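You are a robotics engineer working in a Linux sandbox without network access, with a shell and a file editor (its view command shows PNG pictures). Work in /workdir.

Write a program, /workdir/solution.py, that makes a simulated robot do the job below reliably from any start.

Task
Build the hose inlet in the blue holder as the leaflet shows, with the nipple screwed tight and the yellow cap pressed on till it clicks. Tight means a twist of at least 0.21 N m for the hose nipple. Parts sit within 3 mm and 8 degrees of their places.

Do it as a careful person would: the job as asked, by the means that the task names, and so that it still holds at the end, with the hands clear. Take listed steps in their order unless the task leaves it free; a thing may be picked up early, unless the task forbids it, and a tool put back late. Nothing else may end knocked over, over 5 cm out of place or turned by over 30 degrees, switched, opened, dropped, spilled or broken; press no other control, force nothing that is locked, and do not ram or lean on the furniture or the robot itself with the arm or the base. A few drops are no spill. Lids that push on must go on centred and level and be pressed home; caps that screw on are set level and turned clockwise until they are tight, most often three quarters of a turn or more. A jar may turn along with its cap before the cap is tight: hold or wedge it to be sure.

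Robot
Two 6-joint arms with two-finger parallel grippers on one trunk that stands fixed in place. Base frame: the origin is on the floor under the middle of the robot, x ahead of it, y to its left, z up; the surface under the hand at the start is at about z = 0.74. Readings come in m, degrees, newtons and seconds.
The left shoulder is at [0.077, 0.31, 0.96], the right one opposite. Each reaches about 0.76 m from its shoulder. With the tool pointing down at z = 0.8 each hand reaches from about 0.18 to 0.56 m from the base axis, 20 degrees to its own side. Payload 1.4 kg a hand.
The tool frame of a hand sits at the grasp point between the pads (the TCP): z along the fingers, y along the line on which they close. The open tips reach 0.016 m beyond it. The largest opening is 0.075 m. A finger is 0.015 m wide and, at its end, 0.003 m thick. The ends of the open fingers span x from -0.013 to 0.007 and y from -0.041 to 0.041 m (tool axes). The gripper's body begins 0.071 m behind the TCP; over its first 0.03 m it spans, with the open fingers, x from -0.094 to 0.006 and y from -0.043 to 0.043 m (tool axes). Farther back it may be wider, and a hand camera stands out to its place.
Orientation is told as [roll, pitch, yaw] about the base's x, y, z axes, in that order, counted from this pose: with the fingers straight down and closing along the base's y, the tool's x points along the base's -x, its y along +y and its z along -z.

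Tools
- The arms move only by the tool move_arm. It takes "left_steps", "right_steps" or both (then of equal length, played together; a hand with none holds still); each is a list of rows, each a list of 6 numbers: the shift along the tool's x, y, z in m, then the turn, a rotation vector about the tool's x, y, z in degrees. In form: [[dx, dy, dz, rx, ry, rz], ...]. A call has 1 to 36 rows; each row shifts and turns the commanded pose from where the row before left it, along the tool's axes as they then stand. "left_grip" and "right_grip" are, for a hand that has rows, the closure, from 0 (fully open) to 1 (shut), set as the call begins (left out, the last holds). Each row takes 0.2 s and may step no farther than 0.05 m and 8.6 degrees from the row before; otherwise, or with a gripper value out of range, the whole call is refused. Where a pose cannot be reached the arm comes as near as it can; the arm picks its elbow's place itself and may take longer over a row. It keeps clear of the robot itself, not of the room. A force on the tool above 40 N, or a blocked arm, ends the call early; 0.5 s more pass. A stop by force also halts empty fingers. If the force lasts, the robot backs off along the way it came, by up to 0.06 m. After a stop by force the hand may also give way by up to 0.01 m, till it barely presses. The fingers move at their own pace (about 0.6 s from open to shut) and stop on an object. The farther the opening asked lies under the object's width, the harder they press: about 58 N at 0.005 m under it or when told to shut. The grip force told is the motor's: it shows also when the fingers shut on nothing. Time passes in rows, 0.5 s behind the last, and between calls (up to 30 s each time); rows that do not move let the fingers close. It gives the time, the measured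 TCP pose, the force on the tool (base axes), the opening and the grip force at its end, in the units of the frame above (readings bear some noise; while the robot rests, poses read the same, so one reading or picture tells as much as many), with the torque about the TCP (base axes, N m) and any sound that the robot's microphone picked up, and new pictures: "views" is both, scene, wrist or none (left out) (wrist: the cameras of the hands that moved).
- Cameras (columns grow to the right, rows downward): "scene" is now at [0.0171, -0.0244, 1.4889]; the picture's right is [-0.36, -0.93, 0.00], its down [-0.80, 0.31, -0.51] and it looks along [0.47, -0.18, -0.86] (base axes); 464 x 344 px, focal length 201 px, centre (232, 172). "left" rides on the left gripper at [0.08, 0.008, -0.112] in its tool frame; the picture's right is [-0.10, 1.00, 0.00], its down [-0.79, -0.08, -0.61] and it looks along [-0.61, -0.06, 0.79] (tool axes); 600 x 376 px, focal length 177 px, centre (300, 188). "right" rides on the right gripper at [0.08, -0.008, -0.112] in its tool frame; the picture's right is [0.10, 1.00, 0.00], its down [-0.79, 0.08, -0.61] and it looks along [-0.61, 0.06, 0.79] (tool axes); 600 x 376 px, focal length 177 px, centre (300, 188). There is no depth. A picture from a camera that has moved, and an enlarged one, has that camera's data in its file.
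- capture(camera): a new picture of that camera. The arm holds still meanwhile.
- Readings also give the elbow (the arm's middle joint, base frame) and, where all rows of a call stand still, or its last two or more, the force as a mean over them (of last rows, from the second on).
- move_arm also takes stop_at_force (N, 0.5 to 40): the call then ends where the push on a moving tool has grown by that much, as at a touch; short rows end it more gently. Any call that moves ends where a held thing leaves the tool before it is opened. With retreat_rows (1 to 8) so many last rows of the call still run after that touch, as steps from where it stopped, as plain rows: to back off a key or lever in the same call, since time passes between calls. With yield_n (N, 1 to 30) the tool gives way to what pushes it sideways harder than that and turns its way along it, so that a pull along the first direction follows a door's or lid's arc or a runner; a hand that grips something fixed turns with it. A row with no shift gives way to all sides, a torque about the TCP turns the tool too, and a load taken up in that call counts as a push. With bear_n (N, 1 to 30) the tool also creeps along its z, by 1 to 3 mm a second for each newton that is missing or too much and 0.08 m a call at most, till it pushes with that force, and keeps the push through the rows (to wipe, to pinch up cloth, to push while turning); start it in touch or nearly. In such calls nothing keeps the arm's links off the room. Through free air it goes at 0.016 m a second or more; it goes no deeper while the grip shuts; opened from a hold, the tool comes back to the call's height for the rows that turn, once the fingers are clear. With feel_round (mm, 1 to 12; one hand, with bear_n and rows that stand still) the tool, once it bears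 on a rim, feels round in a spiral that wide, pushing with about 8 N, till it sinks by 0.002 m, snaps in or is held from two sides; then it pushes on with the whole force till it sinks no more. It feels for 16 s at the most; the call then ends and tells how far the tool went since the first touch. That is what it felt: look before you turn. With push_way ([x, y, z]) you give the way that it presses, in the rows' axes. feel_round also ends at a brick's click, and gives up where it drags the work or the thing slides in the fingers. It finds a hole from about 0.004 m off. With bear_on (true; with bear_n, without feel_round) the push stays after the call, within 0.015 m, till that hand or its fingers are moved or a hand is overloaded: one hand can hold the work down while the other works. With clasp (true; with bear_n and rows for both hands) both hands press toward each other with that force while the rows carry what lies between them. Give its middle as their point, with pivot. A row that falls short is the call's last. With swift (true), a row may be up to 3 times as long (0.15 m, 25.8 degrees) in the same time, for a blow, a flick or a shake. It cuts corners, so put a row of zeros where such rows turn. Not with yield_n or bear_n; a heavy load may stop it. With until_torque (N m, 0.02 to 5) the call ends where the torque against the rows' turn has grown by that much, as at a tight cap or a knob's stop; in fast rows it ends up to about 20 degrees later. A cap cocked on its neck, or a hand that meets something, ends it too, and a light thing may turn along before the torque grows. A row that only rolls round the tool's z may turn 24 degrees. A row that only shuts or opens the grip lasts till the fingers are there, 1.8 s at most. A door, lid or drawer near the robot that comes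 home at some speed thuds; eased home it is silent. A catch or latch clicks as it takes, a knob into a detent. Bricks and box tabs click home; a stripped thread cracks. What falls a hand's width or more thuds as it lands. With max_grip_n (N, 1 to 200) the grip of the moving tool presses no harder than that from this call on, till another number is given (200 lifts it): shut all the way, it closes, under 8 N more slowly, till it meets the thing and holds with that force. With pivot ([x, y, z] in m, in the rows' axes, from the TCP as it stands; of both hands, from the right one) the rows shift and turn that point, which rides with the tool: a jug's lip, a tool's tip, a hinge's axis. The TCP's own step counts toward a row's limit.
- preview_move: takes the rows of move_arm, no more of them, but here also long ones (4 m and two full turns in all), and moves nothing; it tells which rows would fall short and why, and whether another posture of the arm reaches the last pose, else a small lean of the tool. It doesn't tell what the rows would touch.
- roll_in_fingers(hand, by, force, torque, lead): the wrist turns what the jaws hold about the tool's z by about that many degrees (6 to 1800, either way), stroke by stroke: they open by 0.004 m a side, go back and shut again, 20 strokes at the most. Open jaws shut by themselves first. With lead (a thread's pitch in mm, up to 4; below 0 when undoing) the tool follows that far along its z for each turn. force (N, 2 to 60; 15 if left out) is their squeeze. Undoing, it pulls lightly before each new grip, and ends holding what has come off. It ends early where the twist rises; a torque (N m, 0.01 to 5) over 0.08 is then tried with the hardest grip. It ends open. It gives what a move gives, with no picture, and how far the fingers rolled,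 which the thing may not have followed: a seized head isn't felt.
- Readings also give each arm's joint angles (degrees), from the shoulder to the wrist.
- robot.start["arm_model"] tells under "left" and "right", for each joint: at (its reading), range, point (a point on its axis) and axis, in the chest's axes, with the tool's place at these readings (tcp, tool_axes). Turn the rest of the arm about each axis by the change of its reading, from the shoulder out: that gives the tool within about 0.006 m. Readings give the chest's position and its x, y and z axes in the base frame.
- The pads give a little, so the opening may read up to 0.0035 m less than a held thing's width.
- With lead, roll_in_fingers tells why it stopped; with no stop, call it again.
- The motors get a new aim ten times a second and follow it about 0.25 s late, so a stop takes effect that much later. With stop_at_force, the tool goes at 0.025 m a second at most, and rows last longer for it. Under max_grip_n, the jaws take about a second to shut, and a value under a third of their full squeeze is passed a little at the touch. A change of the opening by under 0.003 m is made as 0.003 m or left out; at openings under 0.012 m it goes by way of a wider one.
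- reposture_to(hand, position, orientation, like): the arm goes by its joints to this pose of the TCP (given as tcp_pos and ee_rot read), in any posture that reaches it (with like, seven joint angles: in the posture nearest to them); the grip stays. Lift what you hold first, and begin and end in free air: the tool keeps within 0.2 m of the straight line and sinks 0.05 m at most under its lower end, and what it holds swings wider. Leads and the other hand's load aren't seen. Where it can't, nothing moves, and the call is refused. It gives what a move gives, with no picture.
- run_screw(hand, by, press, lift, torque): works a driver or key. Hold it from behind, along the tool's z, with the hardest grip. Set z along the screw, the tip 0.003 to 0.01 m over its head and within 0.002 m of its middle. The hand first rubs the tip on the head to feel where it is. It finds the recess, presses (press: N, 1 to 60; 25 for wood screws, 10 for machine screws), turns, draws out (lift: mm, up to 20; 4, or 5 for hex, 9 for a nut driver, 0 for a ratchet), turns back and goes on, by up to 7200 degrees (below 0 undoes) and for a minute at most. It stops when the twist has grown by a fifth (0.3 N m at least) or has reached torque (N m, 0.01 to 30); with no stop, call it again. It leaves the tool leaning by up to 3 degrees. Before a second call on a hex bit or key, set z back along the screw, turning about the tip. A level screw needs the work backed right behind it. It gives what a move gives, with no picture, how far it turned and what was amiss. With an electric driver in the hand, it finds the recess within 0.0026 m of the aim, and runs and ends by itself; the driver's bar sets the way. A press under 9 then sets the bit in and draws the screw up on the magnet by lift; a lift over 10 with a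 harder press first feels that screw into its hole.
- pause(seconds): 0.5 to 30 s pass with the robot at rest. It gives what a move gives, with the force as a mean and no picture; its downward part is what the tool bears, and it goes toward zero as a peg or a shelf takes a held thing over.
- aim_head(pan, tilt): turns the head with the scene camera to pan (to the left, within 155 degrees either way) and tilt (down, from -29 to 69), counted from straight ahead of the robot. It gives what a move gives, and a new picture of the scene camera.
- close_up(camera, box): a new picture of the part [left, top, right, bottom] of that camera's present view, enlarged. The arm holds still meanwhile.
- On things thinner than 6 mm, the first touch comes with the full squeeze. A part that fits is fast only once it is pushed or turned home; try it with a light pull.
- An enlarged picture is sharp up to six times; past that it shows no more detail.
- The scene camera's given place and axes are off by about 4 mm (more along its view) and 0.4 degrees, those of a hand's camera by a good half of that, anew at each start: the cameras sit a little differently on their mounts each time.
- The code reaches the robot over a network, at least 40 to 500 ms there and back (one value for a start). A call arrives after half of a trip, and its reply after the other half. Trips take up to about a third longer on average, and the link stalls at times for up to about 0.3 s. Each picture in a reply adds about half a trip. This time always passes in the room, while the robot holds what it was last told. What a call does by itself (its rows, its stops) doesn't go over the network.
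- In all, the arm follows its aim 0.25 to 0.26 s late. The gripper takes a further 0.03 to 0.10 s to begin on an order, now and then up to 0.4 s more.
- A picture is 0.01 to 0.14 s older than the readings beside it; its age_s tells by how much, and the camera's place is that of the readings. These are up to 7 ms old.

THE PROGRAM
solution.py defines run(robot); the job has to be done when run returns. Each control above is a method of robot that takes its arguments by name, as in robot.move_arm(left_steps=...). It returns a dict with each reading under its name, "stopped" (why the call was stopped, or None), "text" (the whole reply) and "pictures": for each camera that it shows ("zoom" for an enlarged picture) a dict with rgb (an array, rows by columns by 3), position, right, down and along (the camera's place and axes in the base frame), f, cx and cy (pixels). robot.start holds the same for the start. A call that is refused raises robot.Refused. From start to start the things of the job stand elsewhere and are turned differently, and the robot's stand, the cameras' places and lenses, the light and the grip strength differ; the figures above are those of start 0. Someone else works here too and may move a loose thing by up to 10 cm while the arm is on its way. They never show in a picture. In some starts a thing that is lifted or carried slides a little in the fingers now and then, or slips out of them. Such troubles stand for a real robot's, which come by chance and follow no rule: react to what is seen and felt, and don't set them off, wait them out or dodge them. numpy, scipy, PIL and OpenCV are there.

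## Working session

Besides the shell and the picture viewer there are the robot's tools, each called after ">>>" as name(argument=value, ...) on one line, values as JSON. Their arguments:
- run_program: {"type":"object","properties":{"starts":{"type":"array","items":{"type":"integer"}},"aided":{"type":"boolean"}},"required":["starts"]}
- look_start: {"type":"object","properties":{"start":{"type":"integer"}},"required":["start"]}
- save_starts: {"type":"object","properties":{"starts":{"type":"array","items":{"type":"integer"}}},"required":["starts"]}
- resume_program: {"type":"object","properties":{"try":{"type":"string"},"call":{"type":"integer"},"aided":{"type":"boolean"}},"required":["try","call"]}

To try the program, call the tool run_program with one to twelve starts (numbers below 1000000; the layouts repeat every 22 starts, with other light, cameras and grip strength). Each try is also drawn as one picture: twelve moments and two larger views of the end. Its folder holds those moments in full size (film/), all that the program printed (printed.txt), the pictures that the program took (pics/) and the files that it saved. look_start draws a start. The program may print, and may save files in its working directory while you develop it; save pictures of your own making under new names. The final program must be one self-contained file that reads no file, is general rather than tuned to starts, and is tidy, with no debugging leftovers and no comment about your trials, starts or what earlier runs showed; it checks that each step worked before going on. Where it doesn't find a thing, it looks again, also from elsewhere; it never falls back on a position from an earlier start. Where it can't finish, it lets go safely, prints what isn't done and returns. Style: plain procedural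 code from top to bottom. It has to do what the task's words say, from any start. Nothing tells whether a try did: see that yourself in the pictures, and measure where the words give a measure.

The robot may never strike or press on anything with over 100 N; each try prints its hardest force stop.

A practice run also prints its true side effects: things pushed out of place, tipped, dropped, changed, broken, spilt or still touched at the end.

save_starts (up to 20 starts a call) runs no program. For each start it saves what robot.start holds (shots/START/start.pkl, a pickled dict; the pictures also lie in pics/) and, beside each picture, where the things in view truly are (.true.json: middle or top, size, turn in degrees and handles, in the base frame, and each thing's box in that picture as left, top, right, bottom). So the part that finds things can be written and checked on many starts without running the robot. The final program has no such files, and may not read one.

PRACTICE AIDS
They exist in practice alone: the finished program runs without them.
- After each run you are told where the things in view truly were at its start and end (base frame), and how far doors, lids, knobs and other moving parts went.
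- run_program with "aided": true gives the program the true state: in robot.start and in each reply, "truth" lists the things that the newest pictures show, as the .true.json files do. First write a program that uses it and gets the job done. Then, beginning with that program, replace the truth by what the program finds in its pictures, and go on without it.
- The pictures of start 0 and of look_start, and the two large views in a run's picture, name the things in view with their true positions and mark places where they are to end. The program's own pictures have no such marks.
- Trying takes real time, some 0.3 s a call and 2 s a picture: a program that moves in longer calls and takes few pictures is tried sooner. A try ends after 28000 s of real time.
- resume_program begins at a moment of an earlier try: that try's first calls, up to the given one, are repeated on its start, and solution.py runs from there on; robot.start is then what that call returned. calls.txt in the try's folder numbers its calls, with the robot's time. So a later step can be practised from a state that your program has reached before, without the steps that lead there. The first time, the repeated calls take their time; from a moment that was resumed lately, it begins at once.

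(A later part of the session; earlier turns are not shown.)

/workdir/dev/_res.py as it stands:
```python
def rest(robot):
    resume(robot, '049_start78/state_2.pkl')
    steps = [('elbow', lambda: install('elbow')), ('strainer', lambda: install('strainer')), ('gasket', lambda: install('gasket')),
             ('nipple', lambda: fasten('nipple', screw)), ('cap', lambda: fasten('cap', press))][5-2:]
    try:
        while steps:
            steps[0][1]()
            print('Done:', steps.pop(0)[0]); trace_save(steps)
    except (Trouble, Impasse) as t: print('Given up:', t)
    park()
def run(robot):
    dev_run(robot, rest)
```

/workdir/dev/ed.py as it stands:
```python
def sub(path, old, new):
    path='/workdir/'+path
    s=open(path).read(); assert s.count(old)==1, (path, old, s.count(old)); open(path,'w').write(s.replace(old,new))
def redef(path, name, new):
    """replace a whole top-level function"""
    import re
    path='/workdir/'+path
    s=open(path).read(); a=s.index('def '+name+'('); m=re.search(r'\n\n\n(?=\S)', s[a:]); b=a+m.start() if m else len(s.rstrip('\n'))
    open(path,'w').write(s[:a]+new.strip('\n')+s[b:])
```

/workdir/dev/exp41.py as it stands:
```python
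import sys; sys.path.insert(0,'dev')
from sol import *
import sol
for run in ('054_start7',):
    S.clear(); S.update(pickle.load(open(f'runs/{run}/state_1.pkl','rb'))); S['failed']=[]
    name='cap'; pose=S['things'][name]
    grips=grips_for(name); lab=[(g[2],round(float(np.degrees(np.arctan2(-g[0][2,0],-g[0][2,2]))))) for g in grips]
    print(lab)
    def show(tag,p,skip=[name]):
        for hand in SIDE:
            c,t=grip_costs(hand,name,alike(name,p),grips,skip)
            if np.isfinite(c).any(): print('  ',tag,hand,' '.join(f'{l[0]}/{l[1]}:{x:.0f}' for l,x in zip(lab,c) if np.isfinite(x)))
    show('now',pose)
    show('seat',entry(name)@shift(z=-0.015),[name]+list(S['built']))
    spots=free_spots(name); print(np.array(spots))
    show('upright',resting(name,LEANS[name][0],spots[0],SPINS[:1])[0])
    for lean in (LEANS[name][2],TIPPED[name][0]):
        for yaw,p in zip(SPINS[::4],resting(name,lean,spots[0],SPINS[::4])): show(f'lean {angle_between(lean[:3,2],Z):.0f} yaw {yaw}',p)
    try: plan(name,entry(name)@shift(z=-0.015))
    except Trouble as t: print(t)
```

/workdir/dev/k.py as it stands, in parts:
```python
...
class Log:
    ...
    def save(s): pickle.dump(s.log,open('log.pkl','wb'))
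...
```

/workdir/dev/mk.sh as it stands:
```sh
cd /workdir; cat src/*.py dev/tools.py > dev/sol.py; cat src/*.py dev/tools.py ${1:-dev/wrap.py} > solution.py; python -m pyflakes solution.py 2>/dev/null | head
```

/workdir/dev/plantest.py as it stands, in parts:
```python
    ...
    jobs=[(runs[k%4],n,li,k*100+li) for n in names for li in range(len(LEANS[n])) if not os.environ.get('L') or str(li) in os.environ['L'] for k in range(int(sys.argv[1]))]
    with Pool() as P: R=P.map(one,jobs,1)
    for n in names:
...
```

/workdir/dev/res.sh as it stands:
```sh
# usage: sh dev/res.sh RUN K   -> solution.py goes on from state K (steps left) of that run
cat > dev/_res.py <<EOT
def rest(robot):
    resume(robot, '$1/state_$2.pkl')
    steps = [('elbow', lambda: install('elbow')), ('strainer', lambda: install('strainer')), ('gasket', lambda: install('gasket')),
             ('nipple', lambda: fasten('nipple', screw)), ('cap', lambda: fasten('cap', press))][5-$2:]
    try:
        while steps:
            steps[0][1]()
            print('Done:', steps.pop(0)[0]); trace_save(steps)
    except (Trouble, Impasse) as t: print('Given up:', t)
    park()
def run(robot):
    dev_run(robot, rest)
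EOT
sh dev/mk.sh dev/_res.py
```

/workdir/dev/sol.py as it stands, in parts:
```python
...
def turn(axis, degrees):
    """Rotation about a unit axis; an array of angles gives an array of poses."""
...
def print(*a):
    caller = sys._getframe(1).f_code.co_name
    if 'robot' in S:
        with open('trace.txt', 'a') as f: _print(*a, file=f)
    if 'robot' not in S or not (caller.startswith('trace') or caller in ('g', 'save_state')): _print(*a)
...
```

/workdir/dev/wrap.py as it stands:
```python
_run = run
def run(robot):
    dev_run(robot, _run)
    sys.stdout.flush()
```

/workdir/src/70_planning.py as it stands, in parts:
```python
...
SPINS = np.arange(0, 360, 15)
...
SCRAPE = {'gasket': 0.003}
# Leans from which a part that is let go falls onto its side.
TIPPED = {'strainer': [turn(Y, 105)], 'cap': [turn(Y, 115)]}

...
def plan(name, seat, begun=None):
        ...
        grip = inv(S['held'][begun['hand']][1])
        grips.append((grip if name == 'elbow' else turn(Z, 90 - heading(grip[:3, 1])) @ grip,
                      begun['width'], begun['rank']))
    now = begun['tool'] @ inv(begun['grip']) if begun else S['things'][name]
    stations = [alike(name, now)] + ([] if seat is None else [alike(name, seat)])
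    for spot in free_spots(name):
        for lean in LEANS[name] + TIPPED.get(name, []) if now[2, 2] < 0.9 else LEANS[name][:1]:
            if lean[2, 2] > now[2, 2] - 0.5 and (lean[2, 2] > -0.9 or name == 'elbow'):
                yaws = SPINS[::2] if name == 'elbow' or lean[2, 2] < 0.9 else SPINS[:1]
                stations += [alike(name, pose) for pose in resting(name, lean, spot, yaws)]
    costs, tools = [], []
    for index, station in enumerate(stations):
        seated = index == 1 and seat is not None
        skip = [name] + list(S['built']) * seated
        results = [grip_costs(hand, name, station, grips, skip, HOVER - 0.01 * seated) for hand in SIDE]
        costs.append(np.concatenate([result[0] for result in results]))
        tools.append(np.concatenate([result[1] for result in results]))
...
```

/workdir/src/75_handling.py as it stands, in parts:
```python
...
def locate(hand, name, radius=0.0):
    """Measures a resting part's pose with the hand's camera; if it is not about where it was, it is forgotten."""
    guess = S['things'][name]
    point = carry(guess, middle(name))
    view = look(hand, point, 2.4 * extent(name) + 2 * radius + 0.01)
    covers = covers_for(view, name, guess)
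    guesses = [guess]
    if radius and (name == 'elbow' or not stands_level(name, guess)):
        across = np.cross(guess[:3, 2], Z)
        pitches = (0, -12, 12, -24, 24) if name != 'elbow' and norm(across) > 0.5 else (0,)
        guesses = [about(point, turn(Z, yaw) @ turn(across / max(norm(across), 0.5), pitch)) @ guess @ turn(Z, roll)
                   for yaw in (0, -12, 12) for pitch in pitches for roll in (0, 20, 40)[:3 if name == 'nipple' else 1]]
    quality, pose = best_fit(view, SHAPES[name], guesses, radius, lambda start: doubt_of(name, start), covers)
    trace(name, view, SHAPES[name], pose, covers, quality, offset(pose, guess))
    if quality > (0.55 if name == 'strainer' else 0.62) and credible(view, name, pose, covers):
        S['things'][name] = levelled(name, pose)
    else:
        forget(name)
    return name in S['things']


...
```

```bash
cd /workdir; grep -n "def stands_level" -A6 src/*.py; grep -n "def doubt_of" -A14 src/*.py; grep -n "def hand_pose" -A8 src/*.py
python - <<'E'
import sys; sys.path.insert(0,'dev')
from ed import sub
sub('src/70_planning.py', """# Leans from which a part that is let go falls onto its side.
TIPPED = {'strainer': [turn(Y, 105)], 'cap': [turn(Y, 115)]}""", """# Leans from which a part that is let go falls onto its side or onto its foot.
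TIPPED = {'strainer': [turn(Y, 105)], 'cap': [turn(Y, 115), turn(Y, 20)]}""")
sub('src/70_planning.py', "yaws = SPINS[::2] if name == 'elbow' or lean[2, 2] < 0.9 else SPINS[:1]", "yaws = SPINS[::2] if name == 'elbow' or lean[2, 2] < 0.99 else SPINS[:1]")
E
sh dev/mk.sh; time python dev/exp41.py | tail -2 | cut -c1-250
```

```text
src/55_finding.py:33:def stands_level(name, pose):
src/55_finding.py-34-    return abs(pose[2, :3] if name == 'elbow' else pose[2, 2:3]).max() > 0.999
src/55_finding.py-35-
src/55_finding.py-36-
src/55_finding.py-37-def doubt_of(name, pose):
src/55_finding.py-38-    """How far a resting thing may be from its guess; one that is not level may lean on something."""
src/55_finding.py-39-    lean = 0.7 if stands_level(name, pose) else 7
src/55_finding.py:37:def doubt_of(name, pose):
src/55_finding.py-38-    """How far a resting thing may be from its guess; one that is not level may lean on something."""
src/55_finding.py-39-    lean = 0.7 if stands_level(name, pose) else 7
src/55_finding.py-40-    return doubt_about(pose, (10, 10, 3), (lean, lean, 12), shift(*carry(pose, middle(name))))
src/55_finding.py-41-
src/55_finding.py-42-
src/55_finding.py-43-def shown(view, name, pose, covers=()):
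src/55_finding.py-44-    """How many points of the thing's outline are in sight."""
src/55_finding.py-45-    return sum(len(patch[1]) for patch in outline(view, SHAPES[name], pose, covers))
src/55_finding.py-46-
src/55_finding.py-47-
src/55_finding.py-48-def credible(view, name, pose, covers):
src/55_finding.py-49-    """Whether a fitted pose leaves enough of the thing in sight, and keeps it out of the holder's walls."""
src/55_finding.py-50-    room = distance_to('holder', holder_pose(), np.vstack(solids_at(name, pose))).min()
src/55_finding.py-51-    return shown(view, name, pose, covers) > 0.3 * shown(view, name, pose) and room > -0.0035
src/10_geometry.py:90:def hand_pose(position, yaw, tilt=0.0):
src/10_geometry.py-91-    """Fingers down, then tilted so that they point away from the hand's camera."""
src/10_geometry.py-92-    return shift(*position) @ turn(Z, yaw) @ turn(Y, -tilt) @ DOWN
src/10_geometry.py-93-
src/10_geometry.py-94-
   lean 115 yaw 300 right 0/-150:2 0/-135:1 0/-120:0 0/-105:0 0/-90:1 0/-75:13 0/75:1 0/90:0 0/105:0 0/120:0 0/135:0 0/150:2 0/165:5 1/-90:1 1/-75:13 1/75:11 1/90:1 1/105:0 1/120:0 1/165:16 2/-135:4 2/-120:1 2/-105:1 2/-90:2 2/-75:3 2/75:2 2/90:1 2/1
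  plan cap cost 5.5 st 30/113 rank 0 slant -60 from [ 0.43  -0.037  0.759] tilt 32 to [ 0.36  -0.184  0.766] tilt 40
real	0m37.789s
user	1m5.015s
sys	0m0.877s
```

```bash
cd /workdir; python - <<'E'
import sys; sys.path.insert(0,'dev')
from ed import sub
sub('src/75_handling.py', "if name != 'elbow' and norm(across) > 0.5 else (0,)", "if name != 'elbow' and norm(across) > 0.2 else (0,)")
sub('src/75_handling.py', "turn(across / max(norm(across), 0.5), pitch)", "turn(across / max(norm(across), 0.2), pitch)")
E
sh dev/res.sh 054_start7 1; grep -n "STATE" runs/054_start7/trace.txt runs/054_start19/trace.txt
```

```text
runs/054_start7/trace.txt:53:STATE 5 call 99
runs/054_start7/trace.txt:88:STATE 4 call 168
runs/054_start7/trace.txt:116:STATE 3 call 219
runs/054_start7/trace.txt:140:STATE 2 call 261
runs/054_start7/trace.txt:278:STATE 1 call 495
runs/054_start19/trace.txt:53:STATE 5 call 110
runs/054_start19/trace.txt:85:STATE 4 call 167
runs/054_start19/trace.txt:109:STATE 3 call 209
runs/054_start19/trace.txt:133:STATE 2 call 252
runs/054_start19/trace.txt:274:STATE 1 call 499
```

>>> resume_program(try="054_start7", call=495)

```text
start 7: the program ran to its end; ended at 913 s after 101 calls; force stops 0; side effects: none; picture: runs/055_start7/film.png
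truly, at the start (base frame, m): inlet elbow middle [0.418, -0.336, 0.761], turned -27.0 degrees; mesh strainer middle [0.334, 0.023, 0.747], turned -176.0 degrees; hose nipple middle [0.613, 0.143, 0.753], turned -175.0 degrees; dust cap middle [0.497, -0.269, 0.75], turned 65.0 degrees; leaflet middle [0.695, -0.146, 0.873], turned -94.0 degrees; inlet parts board middle [0.527, 0.132, 0.751], turned -88.0 degrees
truly, at the end (base frame, m): inlet elbow middle [0.5, -0.062, 0.781], turned -92.0 degrees; mesh strainer middle [0.5, -0.049, 0.783], turned 115.0 degrees; hose nipple middle [0.5, -0.05, 0.819], turned 116.0 degrees; dust cap middle [0.5, -0.05, 0.839], turned 128.0 degrees
Done: cap
cpu 39.4
```

```bash
cd /workdir; cut -c1-170 runs/055_start7/trace.txt | head -90; sh dev/res.sh 054_start19 1
```

```text
  plan cap cost 5.5 st 30/113 rank 0 slant -60 from [ 0.43  -0.037  0.759] tilt 32 to [ 0.36  -0.184  0.766] tilt 40
  [1] c3 cap right q=0.99 [-2.1  1.6 -0.   0.9  0.3 -0.2]
  [2] c7 cap right q=0.97 [ 0.  -0.2 -1.  -0.8  1.2  0.1]
  c9 at grip: off [ 0.   0.2 -0.2 -0.2 -0.1 -0.1] lead [-1.  -0.9 -2.5 -0.1  0.3 -0.1] F [0.0, 0.6, 1.1] M [-0.04, 0.02, 0.01] gap 0.032 grip 0.1
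  c10 gripped: off [-0.3  0.1 -1.3 -0.1  0.  -0. ] lead [-0.7 -0.8 -1.4 -0.2  0.2 -0.1] F [-0.2, 0.4, -0.2] M [-0.01, 0.0, 0.0] gap 0.0189 grip 9.6
  [3] c14 held cap right q=0.98 [-0.  -0.3 -0.1 -0.3 -0.2  0.8]
  [4] c16 held cap right q=1.00 [-0.1  0.  -0.2 -0.2 -0.6  0.1]
  c19 down: off [-0.3  0.4 -1.3  0.3 -0.2  0.1] lead [-0.6 -0.7 -1.5  0.1  0.3 -0.2] F [0.0, -0.5, 1.4] M [-0.03, 0.03, -0.03] gap 0.0186 grip 9.7
  [5] c25 cap right q=1.00 [ 1.  -4.2 -1.8 23.2 -2.2 -0.3]
  plan cap cost 0.8 st 1/2 rank 0 slant 15 from [ 0.358 -0.185  0.765] tilt 13 to [ 0.499 -0.051  0.853] tilt 15
  [6] c28 cap right q=1.00 [ 0.4  2.4 -2.3 -4.8  1.1 -2.3]
  [7] c30 cap right q=0.99 [ 0.2  0.1 -1.4 -0.2  0.  -2.3]
  c33 at grip: off [-0.1  0.7 -0.2 -0.   0.   0.2] lead [-0.8 -1.7 -1.5 -0.2  0.1 -0.2] F [0.3, 0.5, 0.7] M [0.01, 0.02, 0.04] gap 0.0317 grip 0.1
  c34 gripped: off [-0.7 -0.5 -1.1 -0.1 -0.1  0. ] lead [-0.2 -0.5 -0.6 -0.1  0.3  0. ] F [0.2, 0.2, 0.1] M [0.0, 0.03, 0.03] gap 0.0186 grip 11.4
  [8] c38 held cap right q=1.00 [-0.5 -0.2  0.1  0.2 -0.2 -0. ]
  [9] c40 held cap right q=1.00 [ 0.1 -0.   0.   0.   0.1 -0.1]
  [10] c41 holder right q=0.97 [-0.2  0.   0.2 -0.   0.   0.1]
  [11] c42 held cap right q=1.00 [ 0.  -0.  -0.   0.   0.1 -0.1]
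  [12] c43 inlet right q=0.90 [ 0.3 -0.   0.  -0.  -0.  -3. ]
  [13] c45 holder right q=0.96 [ 0.   0.7  0.6  0.  -0.   0. ]
  [14] c46 held cap right q=1.00 [ 0. -0.  0.  0.  0. -0.]
  [15] c47 inlet right q=0.89 [ 0.1 -0.4  0.  -0.  -0.  -2.2]
  c47 line_up 0.0090: off [ 0.8 -0.4 -0.2 -0.4  0.3 -0. ] lead [-0.2  0.7  4.2  0.5 -0.4  0.2] F [2.4, 0.6, -0.6] M [-0.01, 0.03, 0.02] gap 0.0186 grip 11.3
  [16] c53 holder right q=0.97 [-0.1 -0.  -0.2  0.   0.  -0. ]
  [17] c54 held cap right q=1.00 [ 0.  -0.  -0.  -0.   0.1 -0.1]
  [18] c55 inlet right q=0.90 [ 0.3 -0.2  0.  -0.  -0.  -2.6]
  c55 line_up 0.0030: off [-0.4  0.5  0.8  0.2  0.1  0.3] lead [ 0.   0.8  2.1  0.3 -0.3 -0. ] F [0.7, 0.6, -0.5] M [-0.01, 0.0, 0.0] gap 0.0186 grip 11.1
  c58 depth 0.001: off [-0.2  0.2  0.8  0.1 -0.2  0.2] lead [ 0.7  0.7  0.1  0.2 -0.2 -0.1] F [-0.6, -1.1, 0.3] M [0.0, 0.01, -0.05] gap 0.0186 grip 11.4
  c61 depth 0.005: off [-0.3  0.1 -3.7  0.2 -0.2 -0.3] lead [ 0.2 -0.  -3.2 -0.1  0.2  0.1] F [-0.6, -0.6, 0.9] M [-0.04, -0.03, 0.0] gap 0.0186 grip 11.0
  c62 depth 0.009: off [ -0.2  -0.1 -10.1  -0.1   0.1  -0. ] lead [ 0.3  0.1 -0.6  0.1  0.   0. ] F [5.1, 2.9, 0.4] M [-0.04, 0.0, 0.0] gap 0.0186 grip 11.3
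  c65 depth 0.013: off [ -0.1   0.2 -11.   -0.2   0.2   0.1] lead [ 0.6 -0.3 -3.5  0.1 -0.2 -0.1] F [-0.9, -1.5, -0.6] M [0.01, -0.01, 0.01] gap 0.0186 grip 11.7
  c68 depth 0.017: off [  0.2  -0.5 -16.7  -0.1   0.1  -0. ] lead [ 0.6  0.3 -4.4  0.2 -0.3 -0. ] F [0.0, -0.1, 1.0] M [0.01, -0.01, -0.01] gap 0.0186 grip 11.1
  [19] c75 holder right q=0.96 [-0.6  0.8  0.3  0.   0.1  0. ]
  [20] c76 inlet right q=0.95 [ 0.3 -0.2  0.  -0.   0.  -2.1]
  [21] c77 fitted cap right q=1.00 [ 0.4 -0.7 69.6  0.7  0.5  0.2]
c77 NOTE cap seated leans False
c77 NOTE inlet_grip right tilt 15.0 sweep 0
  [22] c80 holder right q=0.95 [ 1.3 -1.7  0.  -0.1 -0.1 -0.2]
  [23] c81 inlet right q=0.88 [ 0.5 -0.5 -0.   0.1  0.  -1.4]
  [24] c83 holder right q=0.97 [ 0.5 -0.1  0.1  0.   0.  -0.1]
    pr 0 F [2.3, 0.9, 0.0] astray [-0.5  0.4  0.3  0.1 -0.2 -0.1]
  c86 move_arm !!  ['heard: snap']
    pr 2 F [1.9, 3.6, 1.6] astray [-0.3  0.5 -0.2 -0.1  0.2  0.1]
  [25] c92 holder right q=0.97 [-0.2  0.3 -0.4 -0.1  0.1 -0. ]
  [26] c93 holder right q=0.97 [-0.   0.1 -0.  -0.1  0.  -0. ]
  [27] c94 holder right q=0.97 [-0.   0.   0.  -0.1 -0.  -0. ]
  [28] c98 holder right q=0.98 [ 0.3 -1.2 -0.5 -0.2  0.  -0. ]
  [29] c99 inlet right q=0.90 [ 0.4 -0.6 -0.   0.1  0.  -1.5]
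  [30] c100 fitted cap right q=0.99 [ 0.3 -0.6 69.8  0.5  0.3 -2.2]
c100 NOTE cap seated leans False
Done: cap
STATE 0 call 100
cpu 39.4
```

>>> resume_program(try="054_start19", call=499)

```text
start 19: the program ran to its end; ended at 931 s after 124 calls; force stops 0; side effects: none; picture: runs/056_start19/film.png
truly, at the start (base frame, m): inlet elbow middle [0.545, -0.437, 0.761], turned 146.0 degrees; mesh strainer middle [0.402, 0.012, 0.747], turned 90.0 degrees; hose nipple middle [0.386, 0.109, 0.753], turned -106.0 degrees; dust cap middle [0.545, -0.134, 0.75], turned -175.0 degrees
truly, at the end (base frame, m): inlet elbow middle [0.449, -0.113, 0.781], turned -93.0 degrees; mesh strainer middle [0.45, -0.1, 0.783], turned 116.0 degrees; hose nipple middle [0.45, -0.1, 0.819], turned -23.0 degrees; dust cap middle [0.45, -0.1, 0.839], turned -110.0 degrees
Done: cap
cpu 76.5
```

```bash
cd /workdir; ls runs | tail -5; grep -v "holder\|inlet " runs/056_start19/trace.txt | cut -c1-150 | head -60
```

```text
054_start6
054_start7
054_start9
055_start7
056_start19
  plan cap cost 11.8 st 49/113 rank 1 slant -90 from [ 0.386 -0.121  0.762] tilt 30 to [0.36  0.034 0.763] tilt 5
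  [1] c3 cap right q=1.00 [ 0.4 -2.2 -0.8 -1.4 -0.2 -0.6]
  [2] c5 cap right q=1.00 [-0.7  1.6 -0.4  1.4 -0.   0.3]
  c12 at grip: off [ 0.3 -0.6  0.6  0.3  0.5 -0.5] lead [-1.9  1.3 -6.5 -0.  -0.1  0.1] F [-0.4, -1.2, 4.5] M [-0.1, 0.06, 0.04] gap 0.0321 grip 0.2
  c13 gripped: off [ 2.5  1.4 -1.1  0.7 -0.4 -0.4] lead [-4.  -0.7 -4.9 -0.3  0.7 -0. ] F [0.5, -0.2, 1.3] M [-0.04, -0.01, 0.02] gap 0.0189 grip 9.7
  [3] c17 held cap right q=1.00 [ 0.1 -0.1  0.2 -0.   0.3 -0. ]
  [4] c19 held cap right q=1.00 [-0.2  0.   0.3  0.2 -0.2 -0. ]
  c23 down: off [-0.3  1.9  1.2 -0.1 -0.2  0.2] lead [-0.2 -2.9 -7.5 -0.4  0.3 -0.2] F [0.3, -0.1, 3.5] M [0.02, 0.08, -0.01] gap 0.0189 grip 9.5
  [5] c31 cap right q=1.00 [-1.   1.9  1.9 -2.7 -0.3  0.9]
  plan cap cost 4.9 st 30/113 rank 0 slant -55 from [0.359 0.031 0.76 ] tilt 37 to [ 0.322 -0.183  0.766] tilt 36
  [6] c34 cap right q=1.00 [ 0.9 -1.5 -1.3 -0.9  0.5 -0.1]
  [7] c37 cap right q=0.99 [-0.1 -0.2 -0.6  0.4 -0.7 -0.1]
  c41 at grip: off [ 0.5  0.3  0.4  0.6 -0.2  0.1] lead [-0.2 -0.5 -1.1 -0.2  0.1 -0.1] F [0.1, 0.6, -0.2] M [-0.04, 0.01, 0.04] gap 0.032 grip 0.1
  c42 gripped: off [-0.8  0.1 -0.5  0.6 -0.1  0.1] lead [ 1.1 -0.3 -0.2 -0.2  0.1 -0. ] F [-0.6, 0.2, 0.6] M [0.0, 0.02, -0.01] gap 0.0187 grip 10.0
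  [8] c46 held cap right q=1.00 [-0.6 -0.1 -0.1  0.2 -0.1 -0. ]
  [9] c48 held cap right q=1.00 [ 0.  -0.   0.   0.1  0.   0. ]
  c53 down: off [0.1 0.4 0.7 0.3 0.2 0.1] lead [-0.2 -0.2 -4.4 -0.1  0.1 -0.4] F [-1.5, 0.5, 3.6] M [-0.04, 0.03, 0.04] gap 0.0187 grip 9.7
  [10] c59 cap right q=1.00 [-0.4 -3.2 -1.2 20.1  2.9 11.5]
  plan cap cost 0.2 st 1/2 rank 0 slant 5 from [ 0.317 -0.187  0.766] tilt 5 to [ 0.453 -0.104  0.854] tilt 5
  [11] c62 cap right q=0.98 [ 1.4  0.1 -1.6 -0.1 -0.3 -1.4]
  [12] c66 cap right q=1.00 [-0.2 -0.2 -0.5 -0.1 -0.3 -0.3]
  c75 at grip: off [-0.5  0.1 -1.3 -0.1 -0.1  0.2] lead [ 0.8 -0.8  0.9 -0.2 -0.1 -0.1] F [0.4, -0.1, -0.3] M [0.02, -0.01, 0.03] gap 0.0316 grip 0.0
  c76 gripped: off [ 0.3  0.2 -0.7 -0.1 -0.1  0.1] lead [ 0.  -0.8  0.3 -0.2 -0.1  0. ] F [-0.7, 0.3, -0.2] M [0.0, -0.02, -0.02] gap 0.0184 grip 8.6
  [13] c79 held cap right q=1.00 [-0.5 -0.1  0.   0.1 -0.6  0.1]
  [14] c81 held cap right q=1.00 [ 0.1  0.  -0.   0.   0.2 -0.1]
  [16] c83 held cap right q=1.00 [ 0.  0. -0.  0.  0. -0.]
  [19] c87 held cap right q=1.00 [ 0.   0.  -0.   0.   0.1  0.1]
  c88 line_up 0.0090: off [ 0.5  0.2  0.2 -0.4 -0.2 -0.1] lead [-1.1 -0.1 -2.4  0.3  0.3  0.2] F [-0.4, -0.8, -0.3] M [-0.02, -0.03, 0.0] gap 0.0184 g
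  [22] c95 held cap right q=1.00 [-0. -0.  0.  0. -0.  0.]
  c96 line_up 0.0030: off [-0.3  1.6  0.   0.4 -0.1  0.3] lead [ 1.  -0.4  0.6  0.1 -0.1 -0.1] F [-0.8, 0.7, -1.0] M [0.03, 0.01, -0.03] gap 0.0184 gr
  [25] c101 held cap right q=1.00 [-0.  -0.   0.   0.  -0.  -0.2]
  c102 line_up 0.0030: off [-0.2  0.9  1.1  0.1 -0.1  0.3] lead [ 0.6 -1.3 -0.9 -0.2 -0.2 -0. ] F [-1.9, -0.1, 0.2] M [0.0, 0.0, -0.04] gap 0.0184 gri
  c104 depth 0.001: off [-0.6  0.3 -0.4  0.  -0.  -0.1] lead [ 0.3 -2.1 -2.8 -0.4  0.1 -0.1] F [0.6, 0.2, 0.6] M [0.01, 0.01, -0.01] gap 0.0184 grip 8
  c106 depth 0.005: off [-0.3 -0.2 -3.9  0.1 -0.1 -0.2] lead [ 0.8 -1.7 -3.2 -0.4  0.1  0.1] F [-0.2, 0.5, 0.9] M [-0.03, 0.01, -0.01] gap 0.0184 grip
  c108 depth 0.009: off [-0.4 -0.6 -9.2 -0.1  0.1 -0.1] lead [ 1.3 -1.4 -2.6 -0.3 -0.1  0.1] F [0.0, 0.5, -0.8] M [0.01, 0.03, -0.03] gap 0.0184 grip 
  c109 depth 0.013: off [  0.2   1.  -12.   -0.3   0.    0.4] lead [ 0.9 -2.6 -2.1 -0.1 -0.1 -0.3] F [3.8, 0.5, 0.5] M [0.0, 0.07, -0.04] gap 0.0184 g
  c110 depth 0.017: off [  0.6  -0.7 -16.   -0.2   0.   -0. ] lead [ 0.4 -1.6 -1.6  0.  -0.1 -0.1] F [0.2, 1.3, 2.3] M [0.04, 0.04, -0.01] gap 0.0184 
  c111 move_arm !!  ['heard: snap']
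  [29] c119 fitted cap right q=1.00 [ 0.3 -0.6 69.7  0.6  0.5 -0.7]
c119 NOTE cap seated leans False
  [32] c123 fitted cap right q=1.00 [ 0.  -0.1 69.7  0.3  0.3  0.8]
c123 NOTE cap seated leans False
Done: cap
STATE 0 call 123
cpu 76.5
```

```bash
cd /workdir; sh dev/mk.sh; (time L=12 timeout 560 python dev/plantest.py 8 cap strainer nipple) 2>&1 | tail -30
```

```text
real	9m20.017s
user	0m0.535s
sys	0m0.176s
```

```bash
cd /workdir; pkill -f plantest.py; sleep 1; ps aux | grep -c "[p]lantest"; python dev/final.py /workdir/solution.py; wc -l solution.py; python -m pyflakes solution.py; cp solution.py dev/final_v1.py; grep -n "trace\|pickle\|open(" solution.py | head
sed 's/with Pool() as P/with Pool(1) as P/' dev/plantest.py > dev/plantest1.py; (L=2 nohup nice python dev/plantest1.py 10 cap > dev/plantest_cap.txt 2>&1 &)
```

```text
0
unused ['run'] twice set()
1986 lines
1986 solution.py
875:        cosines = (np.trace(steps[:, :3, :3], axis1=1, axis2=2) - 1) / 2
python3.13: No module named pyflakes
```

>>> run_program(starts=[20,21,119,120,121,122,123,124,125,126,127,128])

```text
start 20: the program ran to its end; ended at 868 s after 527 calls; force stops 0; side effects: none; picture: runs/057_start20/film.png
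truly, at the start (base frame, m): inlet elbow middle [0.449, 0.015, 0.761], turned 122.0 degrees; mesh strainer middle [0.352, 0.074, 0.747], turned 63.0 degrees; hose nipple middle [0.567, -0.145, 0.753], turned -58.0 degrees; dust cap middle [0.385, -0.113, 0.75], turned 17.0 degrees; inlet parts board middle [0.553, 0.08, 0.751], turned -108.0 degrees
truly, at the end (base frame, m): inlet elbow middle [0.499, -0.113, 0.781], turned -93.0 degrees; mesh strainer middle [0.501, -0.1, 0.783], turned 25.0 degrees; hose nipple middle [0.5, -0.1, 0.819], turned 98.0 degrees; dust cap middle [0.5, -0.1, 0.838], turned 90.0 degrees
Done: elbow into the holder
Done: strainer into the elbow
Done: gasket onto the strainer
The nipple is tightened to about 0.42 N m.
Done: nipple screwed tight
Done: cap pressed on

start 21: the program ran to its end; ended at 1077 s after 632 calls; force stops 0; side effects: none; picture: runs/057_start21/film.png
truly, at the start (base frame, m): inlet elbow middle [0.593, -0.017, 0.761], turned -134.0 degrees; hose nipple middle [0.55, 0.123, 0.753], turned 128.0 degrees; dust cap middle [0.417, -0.089, 0.75], turned 86.0 degrees; inlet parts board middle [0.581, 0.256, 0.751], turned -87.0 degrees
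truly, at the end (base frame, m): inlet elbow middle [0.449, 0.038, 0.781], turned -93.0 degrees; hose nipple middle [0.45, 0.05, 0.819], turned -172.0 degrees; dust cap middle [0.45, 0.05, 0.839], turned 128.0 degrees
Trying again: the elbow slipped from the fingers
Done: elbow into the holder
Done: strainer into the elbow
Done: gasket onto the strainer
The nipple is tightened to about 0.41 N m.
Done: nipple screwed tight
Done: cap pressed on

start 119: the program ran to its end; ended at 847 s after 586 calls; force stops 0; side effects: none; picture: runs/057_start119/film.png
truly, at the start (base frame, m): inlet elbow middle [0.552, -0.409, 0.761], turned 50.0 degrees; mesh strainer middle [0.538, 0.152, 0.747], turned -3.0 degrees; fibre gasket middle [0.389, 0.064, 0.761], turned -91.0 degrees; hose nipple middle [0.442, 0.108, 0.753], turned -128.0 degrees; dust cap middle [0.481, -0.151, 0.75], turned 121.0 degrees; inlet parts board middle [0.389, 0.064, 0.751], turned -91.0 degrees
truly, at the end (base frame, m): inlet elbow middle [0.5, -0.063, 0.781], turned -92.0 degrees; fibre gasket middle [0.5, -0.05, 0.792], turned -82.0 degrees; hose nipple middle [0.5, -0.05, 0.819], turned 114.0 degrees; dust cap middle [0.5, -0.05, 0.838], turned 138.0 degrees
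Done: elbow into the holder
Done: strainer into the elbow
Done: gasket onto the strainer
The nipple is tightened to about 0.39 N m.
Done: nipple screwed tight
Done: cap pressed on

start 120: the program ran to its end; ended at 742 s after 518 calls; force stops 0; side effects: none; picture: runs/057_start120/film.png
truly, at the start (base frame, m): inlet elbow middle [0.514, -0.085, 0.761], turned -87.0 degrees; mesh strainer middle [0.328, 0.061, 0.747], turned -40.0 degrees; fibre gasket middle [0.375, -0.057, 0.761], turned -117.0 degrees; hose nipple middle [0.582, -0.024, 0.753], turned -10.0 degrees; dust cap middle [0.492, -0.385, 0.75], turned -72.0 degrees; inlet parts board middle [0.375, -0.057, 0.751], turned -117.0 degrees
truly, at the end (base frame, m): inlet elbow middle [0.449, -0.163, 0.781], turned -93.0 degrees; mesh strainer middle [0.45, -0.15, 0.783], turned -50.0 degrees; fibre gasket middle [0.451, -0.15, 0.792], turned -155.0 degrees; hose nipple middle [0.45, -0.15, 0.819], turned 40.0 degrees; dust cap middle [0.45, -0.15, 0.838], turned -28.0 degrees
Done: elbow into the holder
Done: strainer into the elbow
Done: gasket onto the strainer
The nipple is tightened to about 0.43 N m.
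Done: nipple screwed tight
Done: cap pressed on

start 121: the program ran to its end; ended at 765 s after 546 calls; force stops 0; side effects: none; picture: runs/057_start121/film.png
truly, at the start (base frame, m): inlet elbow middle [0.655, -0.065, 0.761], turned 28.0 degrees; mesh strainer middle [0.396, -0.119, 0.747], turned -55.0 degrees; fibre gasket middle [0.397, 0.0, 0.761], turned -122.0 degrees; hose nipple middle [0.451, 0.184, 0.753], turned -21.0 degrees; dust cap middle [0.444, -0.211, 0.75], turned -29.0 degrees; inlet parts board middle [0.397, 0.0, 0.751], turned -122.0 degrees
truly, at the end (base frame, m): inlet elbow middle [0.5, -0.113, 0.781], turned -92.0 degrees; mesh strainer middle [0.499, -0.1, 0.783], turned 4.0 degrees; fibre gasket middle [0.5, -0.1, 0.792], turned -88.0 degrees; hose nipple middle [0.5, -0.1, 0.819], turned 131.0 degrees; dust cap middle [0.5, -0.1, 0.838], turned -74.0 degrees
Done: elbow into the holder
Done: strainer into the elbow
Done: gasket onto the strainer
The nipple is tightened to about 0.43 N m.
Done: nipple screwed tight
Done: cap pressed on

start 122: the program ran to its end; ended at 805 s after 506 calls; force stops 0; side effects: none; picture: runs/057_start122/film.png
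truly, at the start (base frame, m): inlet elbow middle [0.312, -0.205, 0.761], turned -32.0 degrees; mesh strainer middle [0.563, -0.055, 0.747], turned 0.0 degrees; fibre gasket middle [0.348, 0.035, 0.761], turned -68.0 degrees; hose nipple middle [0.38, -0.161, 0.753], turned 14.0 degrees; dust cap middle [0.392, -0.391, 0.75], turned -19.0 degrees; inlet parts board middle [0.348, 0.035, 0.751], turned -68.0 degrees
truly, at the end (base frame, m): inlet elbow middle [0.449, -0.163, 0.781], turned -92.0 degrees; mesh strainer middle [0.45, -0.151, 0.783], turned 48.0 degrees; fibre gasket middle [0.45, -0.15, 0.792], turned -120.0 degrees; hose nipple middle [0.45, -0.15, 0.819], turned -80.0 degrees; dust cap middle [0.45, -0.15, 0.838], turned 70.0 degrees
Done: elbow into the holder
Done: strainer into the elbow
Done: gasket onto the strainer
The nipple is tightened to about 0.41 N m.
Done: nipple screwed tight
Done: cap pressed on

start 123: the program ran to its end; ended at 819 s after 481 calls; force stops 0; side effects: none; picture: runs/057_start123/film.png
truly, at the start (base frame, m): inlet elbow middle [0.368, -0.126, 0.761], turned -156.0 degrees; mesh strainer middle [0.362, -0.068, 0.747], turned -89.0 degrees; fibre gasket middle [0.494, 0.149, 0.761], turned -58.0 degrees; hose nipple middle [0.379, 0.046, 0.753], turned -153.0 degrees; dust cap middle [0.395, -0.212, 0.75], turned 171.0 degrees; inlet parts board middle [0.494, 0.149, 0.751], turned -58.0 degrees
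truly, at the end (base frame, m): inlet elbow middle [0.449, -0.063, 0.781], turned -92.0 degrees; mesh strainer middle [0.45, -0.051, 0.783], turned -48.0 degrees; fibre gasket middle [0.449, -0.049, 0.792], turned -108.0 degrees; hose nipple middle [0.45, -0.05, 0.819], turned 159.0 degrees; dust cap middle [0.45, -0.05, 0.838], turned -41.0 degrees
Done: elbow into the holder
Done: strainer into the elbow
Done: gasket onto the strainer
The nipple is tightened to about 0.42 N m.
Done: nipple screwed tight
Done: cap pressed on

start 124: the program ran to its end; ended at 1029 s after 642 calls; force stops 0; side effects: none; picture: runs/057_start124/film.png
truly, at the start (base frame, m): inlet elbow middle [0.47, -0.274, 0.761], turned -81.0 degrees; mesh strainer middle [0.302, 0.078, 0.747], turned 68.0 degrees; fibre gasket middle [0.37, 0.231, 0.761], turned -102.0 degrees; hose nipple middle [0.34, 0.329, 0.752], turned -130.0 degrees; dust cap middle [0.334, -0.088, 0.75], turned 31.0 degrees; inlet parts board middle [0.37, 0.231, 0.751], turned -102.0 degrees; leaflet middle [0.763, 0.143, 0.873], turned -105.0 degrees
truly, at the end (base frame, m): inlet elbow middle [0.449, 0.037, 0.781], turned -93.0 degrees; mesh strainer middle [0.45, 0.05, 0.783], turned -130.0 degrees; fibre gasket middle [0.45, 0.051, 0.792], turned 128.0 degrees; hose nipple middle [0.45, 0.05, 0.819], turned 113.0 degrees; dust cap middle [0.45, 0.05, 0.838], turned 62.0 degrees; inlet parts board middle [0.371, 0.229, 0.751], turned -104.0 degrees
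Done: elbow into the holder
Trying again: the strainer slipped from the fingers
Done: strainer into the elbow
Done: gasket onto the strainer
The nipple is tightened to about 0.45 N m.
Done: nipple screwed tight
Done: cap pressed on

start 125: the program ran to its end; ended at 688 s after 509 calls; force stops 0; side effects: none; picture: runs/057_start125/film.png
truly, at the start (base frame, m): inlet elbow middle [0.4, -0.145, 0.761], turned -104.0 degrees; mesh strainer middle [0.55, -0.045, 0.747], turned -58.0 degrees; fibre gasket middle [0.337, 0.251, 0.761], turned -106.0 degrees; hose nipple middle [0.501, 0.036, 0.754], turned -94.0 degrees; dust cap middle [0.458, -0.214, 0.75], turned -129.0 degrees; inlet parts board middle [0.337, 0.251, 0.751], turned -106.0 degrees
truly, at the end (base frame, m): inlet elbow middle [0.45, 0.037, 0.781], turned -92.0 degrees; fibre gasket middle [0.45, 0.05, 0.792], turned -67.0 degrees; hose nipple middle [0.45, 0.05, 0.819], turned 173.0 degrees; dust cap middle [0.45, 0.05, 0.838], turned -157.0 degrees; inlet parts board middle [0.336, 0.251, 0.751], turned -106.0 degrees
Done: elbow into the holder
Done: strainer into the elbow
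Done: gasket onto the strainer
The nipple is tightened to about 0.47 N m.
Done: nipple screwed tight
Done: cap pressed on

start 126: the program ran to its end; ended at 684 s after 502 calls; force stops 0; side effects: none; picture: runs/057_start126/film.png
truly, at the start (base frame, m): inlet elbow middle [0.443, -0.268, 0.761], turned -36.0 degrees; mesh strainer middle [0.603, 0.02, 0.747], turned -67.0 degrees; fibre gasket middle [0.437, 0.074, 0.761], turned -72.0 degrees; hose nipple middle [0.525, -0.102, 0.753], turned -39.0 degrees; dust cap middle [0.415, -0.375, 0.75], turned -7.0 degrees; inlet parts board middle [0.437, 0.074, 0.751], turned -72.0 degrees
truly, at the end (base frame, m): inlet elbow middle [0.45, -0.163, 0.781], turned -92.0 degrees; mesh strainer middle [0.45, -0.151, 0.783], turned -85.0 degrees; fibre gasket middle [0.45, -0.15, 0.792], turned -89.0 degrees; hose nipple middle [0.45, -0.15, 0.819], turned 73.0 degrees; dust cap middle [0.45, -0.15, 0.838], turned -82.0 degrees
Done: elbow into the holder
Done: strainer into the elbow
Done: gasket onto the strainer
The nipple is tightened to about 0.39 N m.
Done: nipple screwed tight
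Done: cap pressed on

start 127: the program ran to its end; ended at 835 s after 586 calls; force stops 0; side effects: none; picture: runs/057_start127/film.png
truly, at the start (base frame, m): inlet elbow middle [0.366, -0.215, 0.761], turned 25.0 degrees; hose nipple middle [0.441, -0.138, 0.753], turned -16.0 degrees; dust cap middle [0.549, -0.331, 0.75], turned 155.0 degrees; inlet parts board middle [0.551, 0.022, 0.751], turned -81.0 degrees
truly, at the end (base frame, m): inlet elbow middle [0.5, -0.163, 0.781], turned -92.0 degrees; hose nipple middle [0.5, -0.15, 0.819], turned -66.0 degrees; dust cap middle [0.5, -0.15, 0.839], turned 169.0 degrees
Done: elbow into the holder
Done: strainer into the elbow
Done: gasket onto the strainer
The nipple is tightened to about 0.40 N m.
Done: nipple screwed tight
Done: cap pressed on

start 128: the program ran to its end; ended at 706 s after 525 calls; force stops 0; side effects: none; picture: runs/057_start128/film.png
truly, at the start (base frame, m): inlet elbow middle [0.446, -0.076, 0.761], turned 88.0 degrees; mesh strainer middle [0.503, -0.164, 0.747], turned -69.0 degrees; fibre gasket middle [0.449, 0.07, 0.761], turned -81.0 degrees; hose nipple middle [0.675, -0.01, 0.753], turned 2.0 degrees; dust cap middle [0.546, -0.341, 0.75], turned -118.0 degrees; inlet parts board middle [0.449, 0.07, 0.751], turned -81.0 degrees
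truly, at the end (base frame, m): inlet elbow middle [0.549, -0.113, 0.781], turned -93.0 degrees; mesh strainer middle [0.55, -0.1, 0.783], turned -87.0 degrees; fibre gasket middle [0.55, -0.1, 0.792], turned -85.0 degrees; hose nipple middle [0.55, -0.1, 0.819], turned 38.0 degrees; dust cap middle [0.55, -0.1, 0.839], turned -83.0 degrees
Done: elbow into the holder
Done: strainer into the elbow
Done: gasket onto the strainer
The nipple is tightened to about 0.41 N m.
Done: nipple screwed tight
Done: cap pressed on
```

```bash
cd /workdir; cat dev/plantest_cap.txt; ls runs/057_start21 runs/057_start21/film; ls runs/057_start21/pics | wc -l; head -5 runs/057_start21/calls.txt; cat runs/057_start21/printed.txt; cat mont.py
```

```text
cap 2 costs [5.9, 6.0, 5.8, 9.7, 6.0, 5.9, 5.6, 8.6, 12.0, 7.9] cpu max 49.3
runs/057_start21:
calls.txt
film
film.png
pics
printed.txt
solution.py

runs/057_start21/film:
00_0s.png
01_22s.png
02_66s.png
03_113s.png
04_198s.png
05_261s.png
06_362s.png
07_447s.png
08_630s.png
09_776s.png
10_1009s.png
11_1077s.png
388
1 3.1 s move_arm
2 6.7 s move_arm
3 8.1 s aim_head
4 8.5 s close_up
5 9.0 s close_up
Trying again: the elbow slipped from the fingers
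Done: elbow into the holder
Done: strainer into the elbow
Done: gasket onto the strainer
The nipple is tightened to about 0.41 N m.
Done: nipple screwed tight
Done: cap pressed on
import sys
from PIL import Image
def mont(files,out,cols=3,scale=1.0):
    ims=[Image.open(f).convert('RGB') for f in files]
    ims=[i.resize((int(i.width*scale),int(i.height*scale)),Image.LANCZOS) for i in ims]
    w=max(i.width for i in ims);h=max(i.height for i in ims)
    rows=(len(ims)+cols-1)//cols
    M=Image.new('RGB',(w*cols,h*rows))
    for k,i in enumerate(ims): M.paste(i,((k%cols)*w,(k//cols)*h))
    M.save(out)
if __name__=='__main__':
    mont(sys.argv[4:],sys.argv[1],int(sys.argv[2]),float(sys.argv[3]))
```

View /workdir/runs/057_start21/film.png

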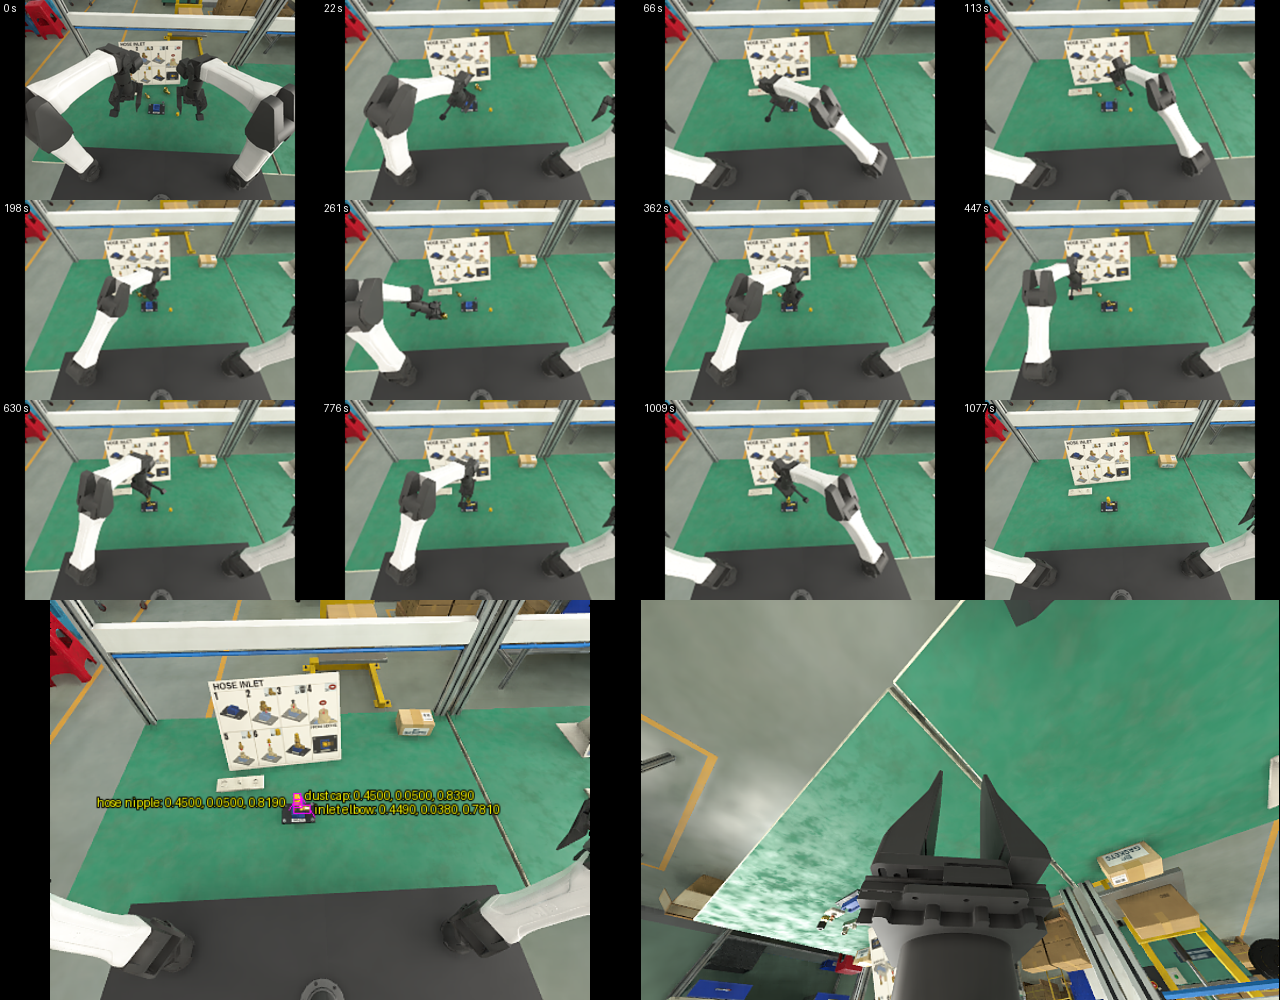

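```bash
cd /workdir; ls runs/057_start21/pics | sed -n '100,106p'; f=$(ls runs/057_start21/pics/*.json | sed -n 60p); echo $f; cat $f; echo; grep -n "^def look" -A22 src/*.py | cut -c1-170; grep -n "^def zoom" -A22 src/*.py | cut -c1-170
```

```text
111_zoom.png
122_zoom.json
122_zoom.png
126_zoom.json
126_zoom.png
128_zoom.json
128_zoom.png
runs/057_start21/pics/166_zoom.json
{"position": [0.5018, 0.1189, 0.9356], "right": [0.7944, -0.6059, 0.0432], "down": [-0.4547, -0.546, 0.7037], "along": [-0.4028, -0.5786, -0.7092], "f": 627.9, "cx": 284.0, "cy": 237.7, "age_s": 0.038}
src/50_calibration.py:107:def look(camera, point, width):
src/50_calibration.py-108-    """An enlarged picture that shows about width metres around the point."""
src/50_calibration.py-109-    lens = dict(S['lens'][camera], eye=true_eye(camera))
src/50_calibration.py-110-    size = np.array(lens['rgb'].shape[1::-1])
src/50_calibration.py-111-    depth = max(carry(inv(lens['eye']), point)[2], 0.03)
src/50_calibration.py-112-    box = size * np.clip(lens['f'] * width / depth / size[1], 1 / 6, 1)
src/50_calibration.py-113-    corner = np.clip(project(lens, point) - box / 2, 0, size - box)
src/50_calibration.py-114-    reply = S['robot'].close_up(camera=camera, box=[int(round(v)) for v in np.r_[corner, corner + box]])
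src/50_calibration.py-115-    view = dict(reply['pictures']['zoom'], camera=camera)
src/50_calibration.py-116-    if camera != 'scene':
src/50_calibration.py-117-        # The place that is told with a picture is steadier than the tool's reading.
src/50_calibration.py-118-        told, bracket = told_eye(view), S['bracket'][camera]
src/50_calibration.py-119-        S['bracket'][camera] = nudged(bracket, 0.35 * offset(inv(S['read'][camera]) @ told, bracket))
src/50_calibration.py-120-        S['read'][camera] = told @ inv(S['bracket'][camera])
src/50_calibration.py-121-    view['eye'] = true_eye(camera)
src/50_calibration.py-122-    return view
src/50_calibration.py-123-
src/50_calibration.py-124-
src/50_calibration.py-125-def hand_solids(hand, but=None):
src/50_calibration.py-126-    """What of the hand, and in it, may hide things from a camera."""
src/50_calibration.py-127-    solids = finger_solids(S['gap'][hand]) + [GRIPPER_BODY]
src/50_calibration.py-128-    if hand in S['held'] and S['held'][hand][0] != but:
src/50_calibration.py-129-        name, pose = S['held'][hand]
```

```bash
cd /workdir; cat > dev/sockets.py <<'E'
import sys, glob, json, re, numpy as np
from PIL import Image, ImageDraw
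run=sys.argv[1]; tiles=[]
for d in sorted(glob.glob(f'runs/{run}_start*'), key=lambda s:int(s.split('start')[1])):
    js=sorted(glob.glob(d+'/pics/*_zoom.json'), key=lambda s:int(s.split('/')[-1].split('_')[0]))
    D=[(int(j.split('/')[-1].split('_')[0]),j,json.load(open(j))) for j in js]
    out=[]
    for k in range(2,len(D)):
        n,j,c=D[k]
        if D[k-2][0]!=n-2 or (k+1<len(D) and D[k+1][0]==n+1): continue
        p=np.array(c['position']); w,h=Image.open(j[:-4]+'png').size
        ray=np.array(c['along'])+np.array(c['right'])*(w/2-c['cx'])/c['f']+np.array(c['down'])*(h/2-c['cy'])/c['f']; ray/=np.linalg.norm(ray)
        dist=(0.802-p[2])/ray[2]
        if ray[2]<-0.85 and 0.15<dist<0.2 and c['f']>1.5*D[k-1][2]['f'] and c['f']>2*D[k-2][2]['f']: out.append((n,j))
    print(d,[n for n,_ in out])
    for n,j in out:
        im=Image.open(j[:-4]+'png').convert('RGB'); w,h=im.size
        im=im.crop(((w-h)//2,0,(w+h)//2,h)).resize((190,190)); ImageDraw.Draw(im).text((3,3),f"{d.split('start')[1]} c{n}",fill='white'); tiles.append(im)
cols=6; M=Image.new('RGB',(190*cols,190*((len(tiles)+cols-1)//cols)))
for k,t in enumerate(tiles): M.paste(t,(190*(k%cols),190*(k//cols)))
M.save(f'dev/sockets_{run}.png')
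E
python dev/sockets.py 057
```

```text
runs/057_start20 []
runs/057_start21 [261, 321]
runs/057_start119 []
runs/057_start120 []
runs/057_start121 [183, 228]
runs/057_start122 [188, 232]
runs/057_start123 [196]
runs/057_start124 []
runs/057_start125 [233]
runs/057_start126 [232]
runs/057_start127 [325]
runs/057_start128 [157, 198]
```

```bash
cd /workdir; sed -i "s/ and c\['f'\]>1.5\*D\[k-1\]\[2\]\['f'\] and c\['f'\]>2\*D\[k-2\]\[2\]\['f'\]/ and c['f']>=D[k-1][2]['f'] and c['f']>1.3*D[k-2][2]['f']/" dev/sockets.py; python dev/sockets.py 057
```

```text
runs/057_start20 [148, 198, 300, 307]
runs/057_start21 [261, 321, 401, 406]
runs/057_start119 [202, 256, 307]
runs/057_start120 [189, 230, 295, 299, 305]
runs/057_start121 [183, 228, 279, 284]
runs/057_start122 [188, 232, 284, 289, 295]
runs/057_start123 [146, 196, 249, 253, 260]
runs/057_start124 [298, 343, 426, 430, 434]
runs/057_start125 [187, 233, 280, 284, 289]
runs/057_start126 [167, 232, 279, 289]
runs/057_start127 [273, 325]
runs/057_start128 [157, 198]
```

```bash
cd /workdir; sed -i "s/for n,j in out:/for n,j in out[:2]:/" dev/sockets.py; python dev/sockets.py 057 >/dev/null; ls -la dev/sockets_057.png
```

```text
-rw-r--r-- 1 agent agent 1287683 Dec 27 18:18 dev/sockets_057.png
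```

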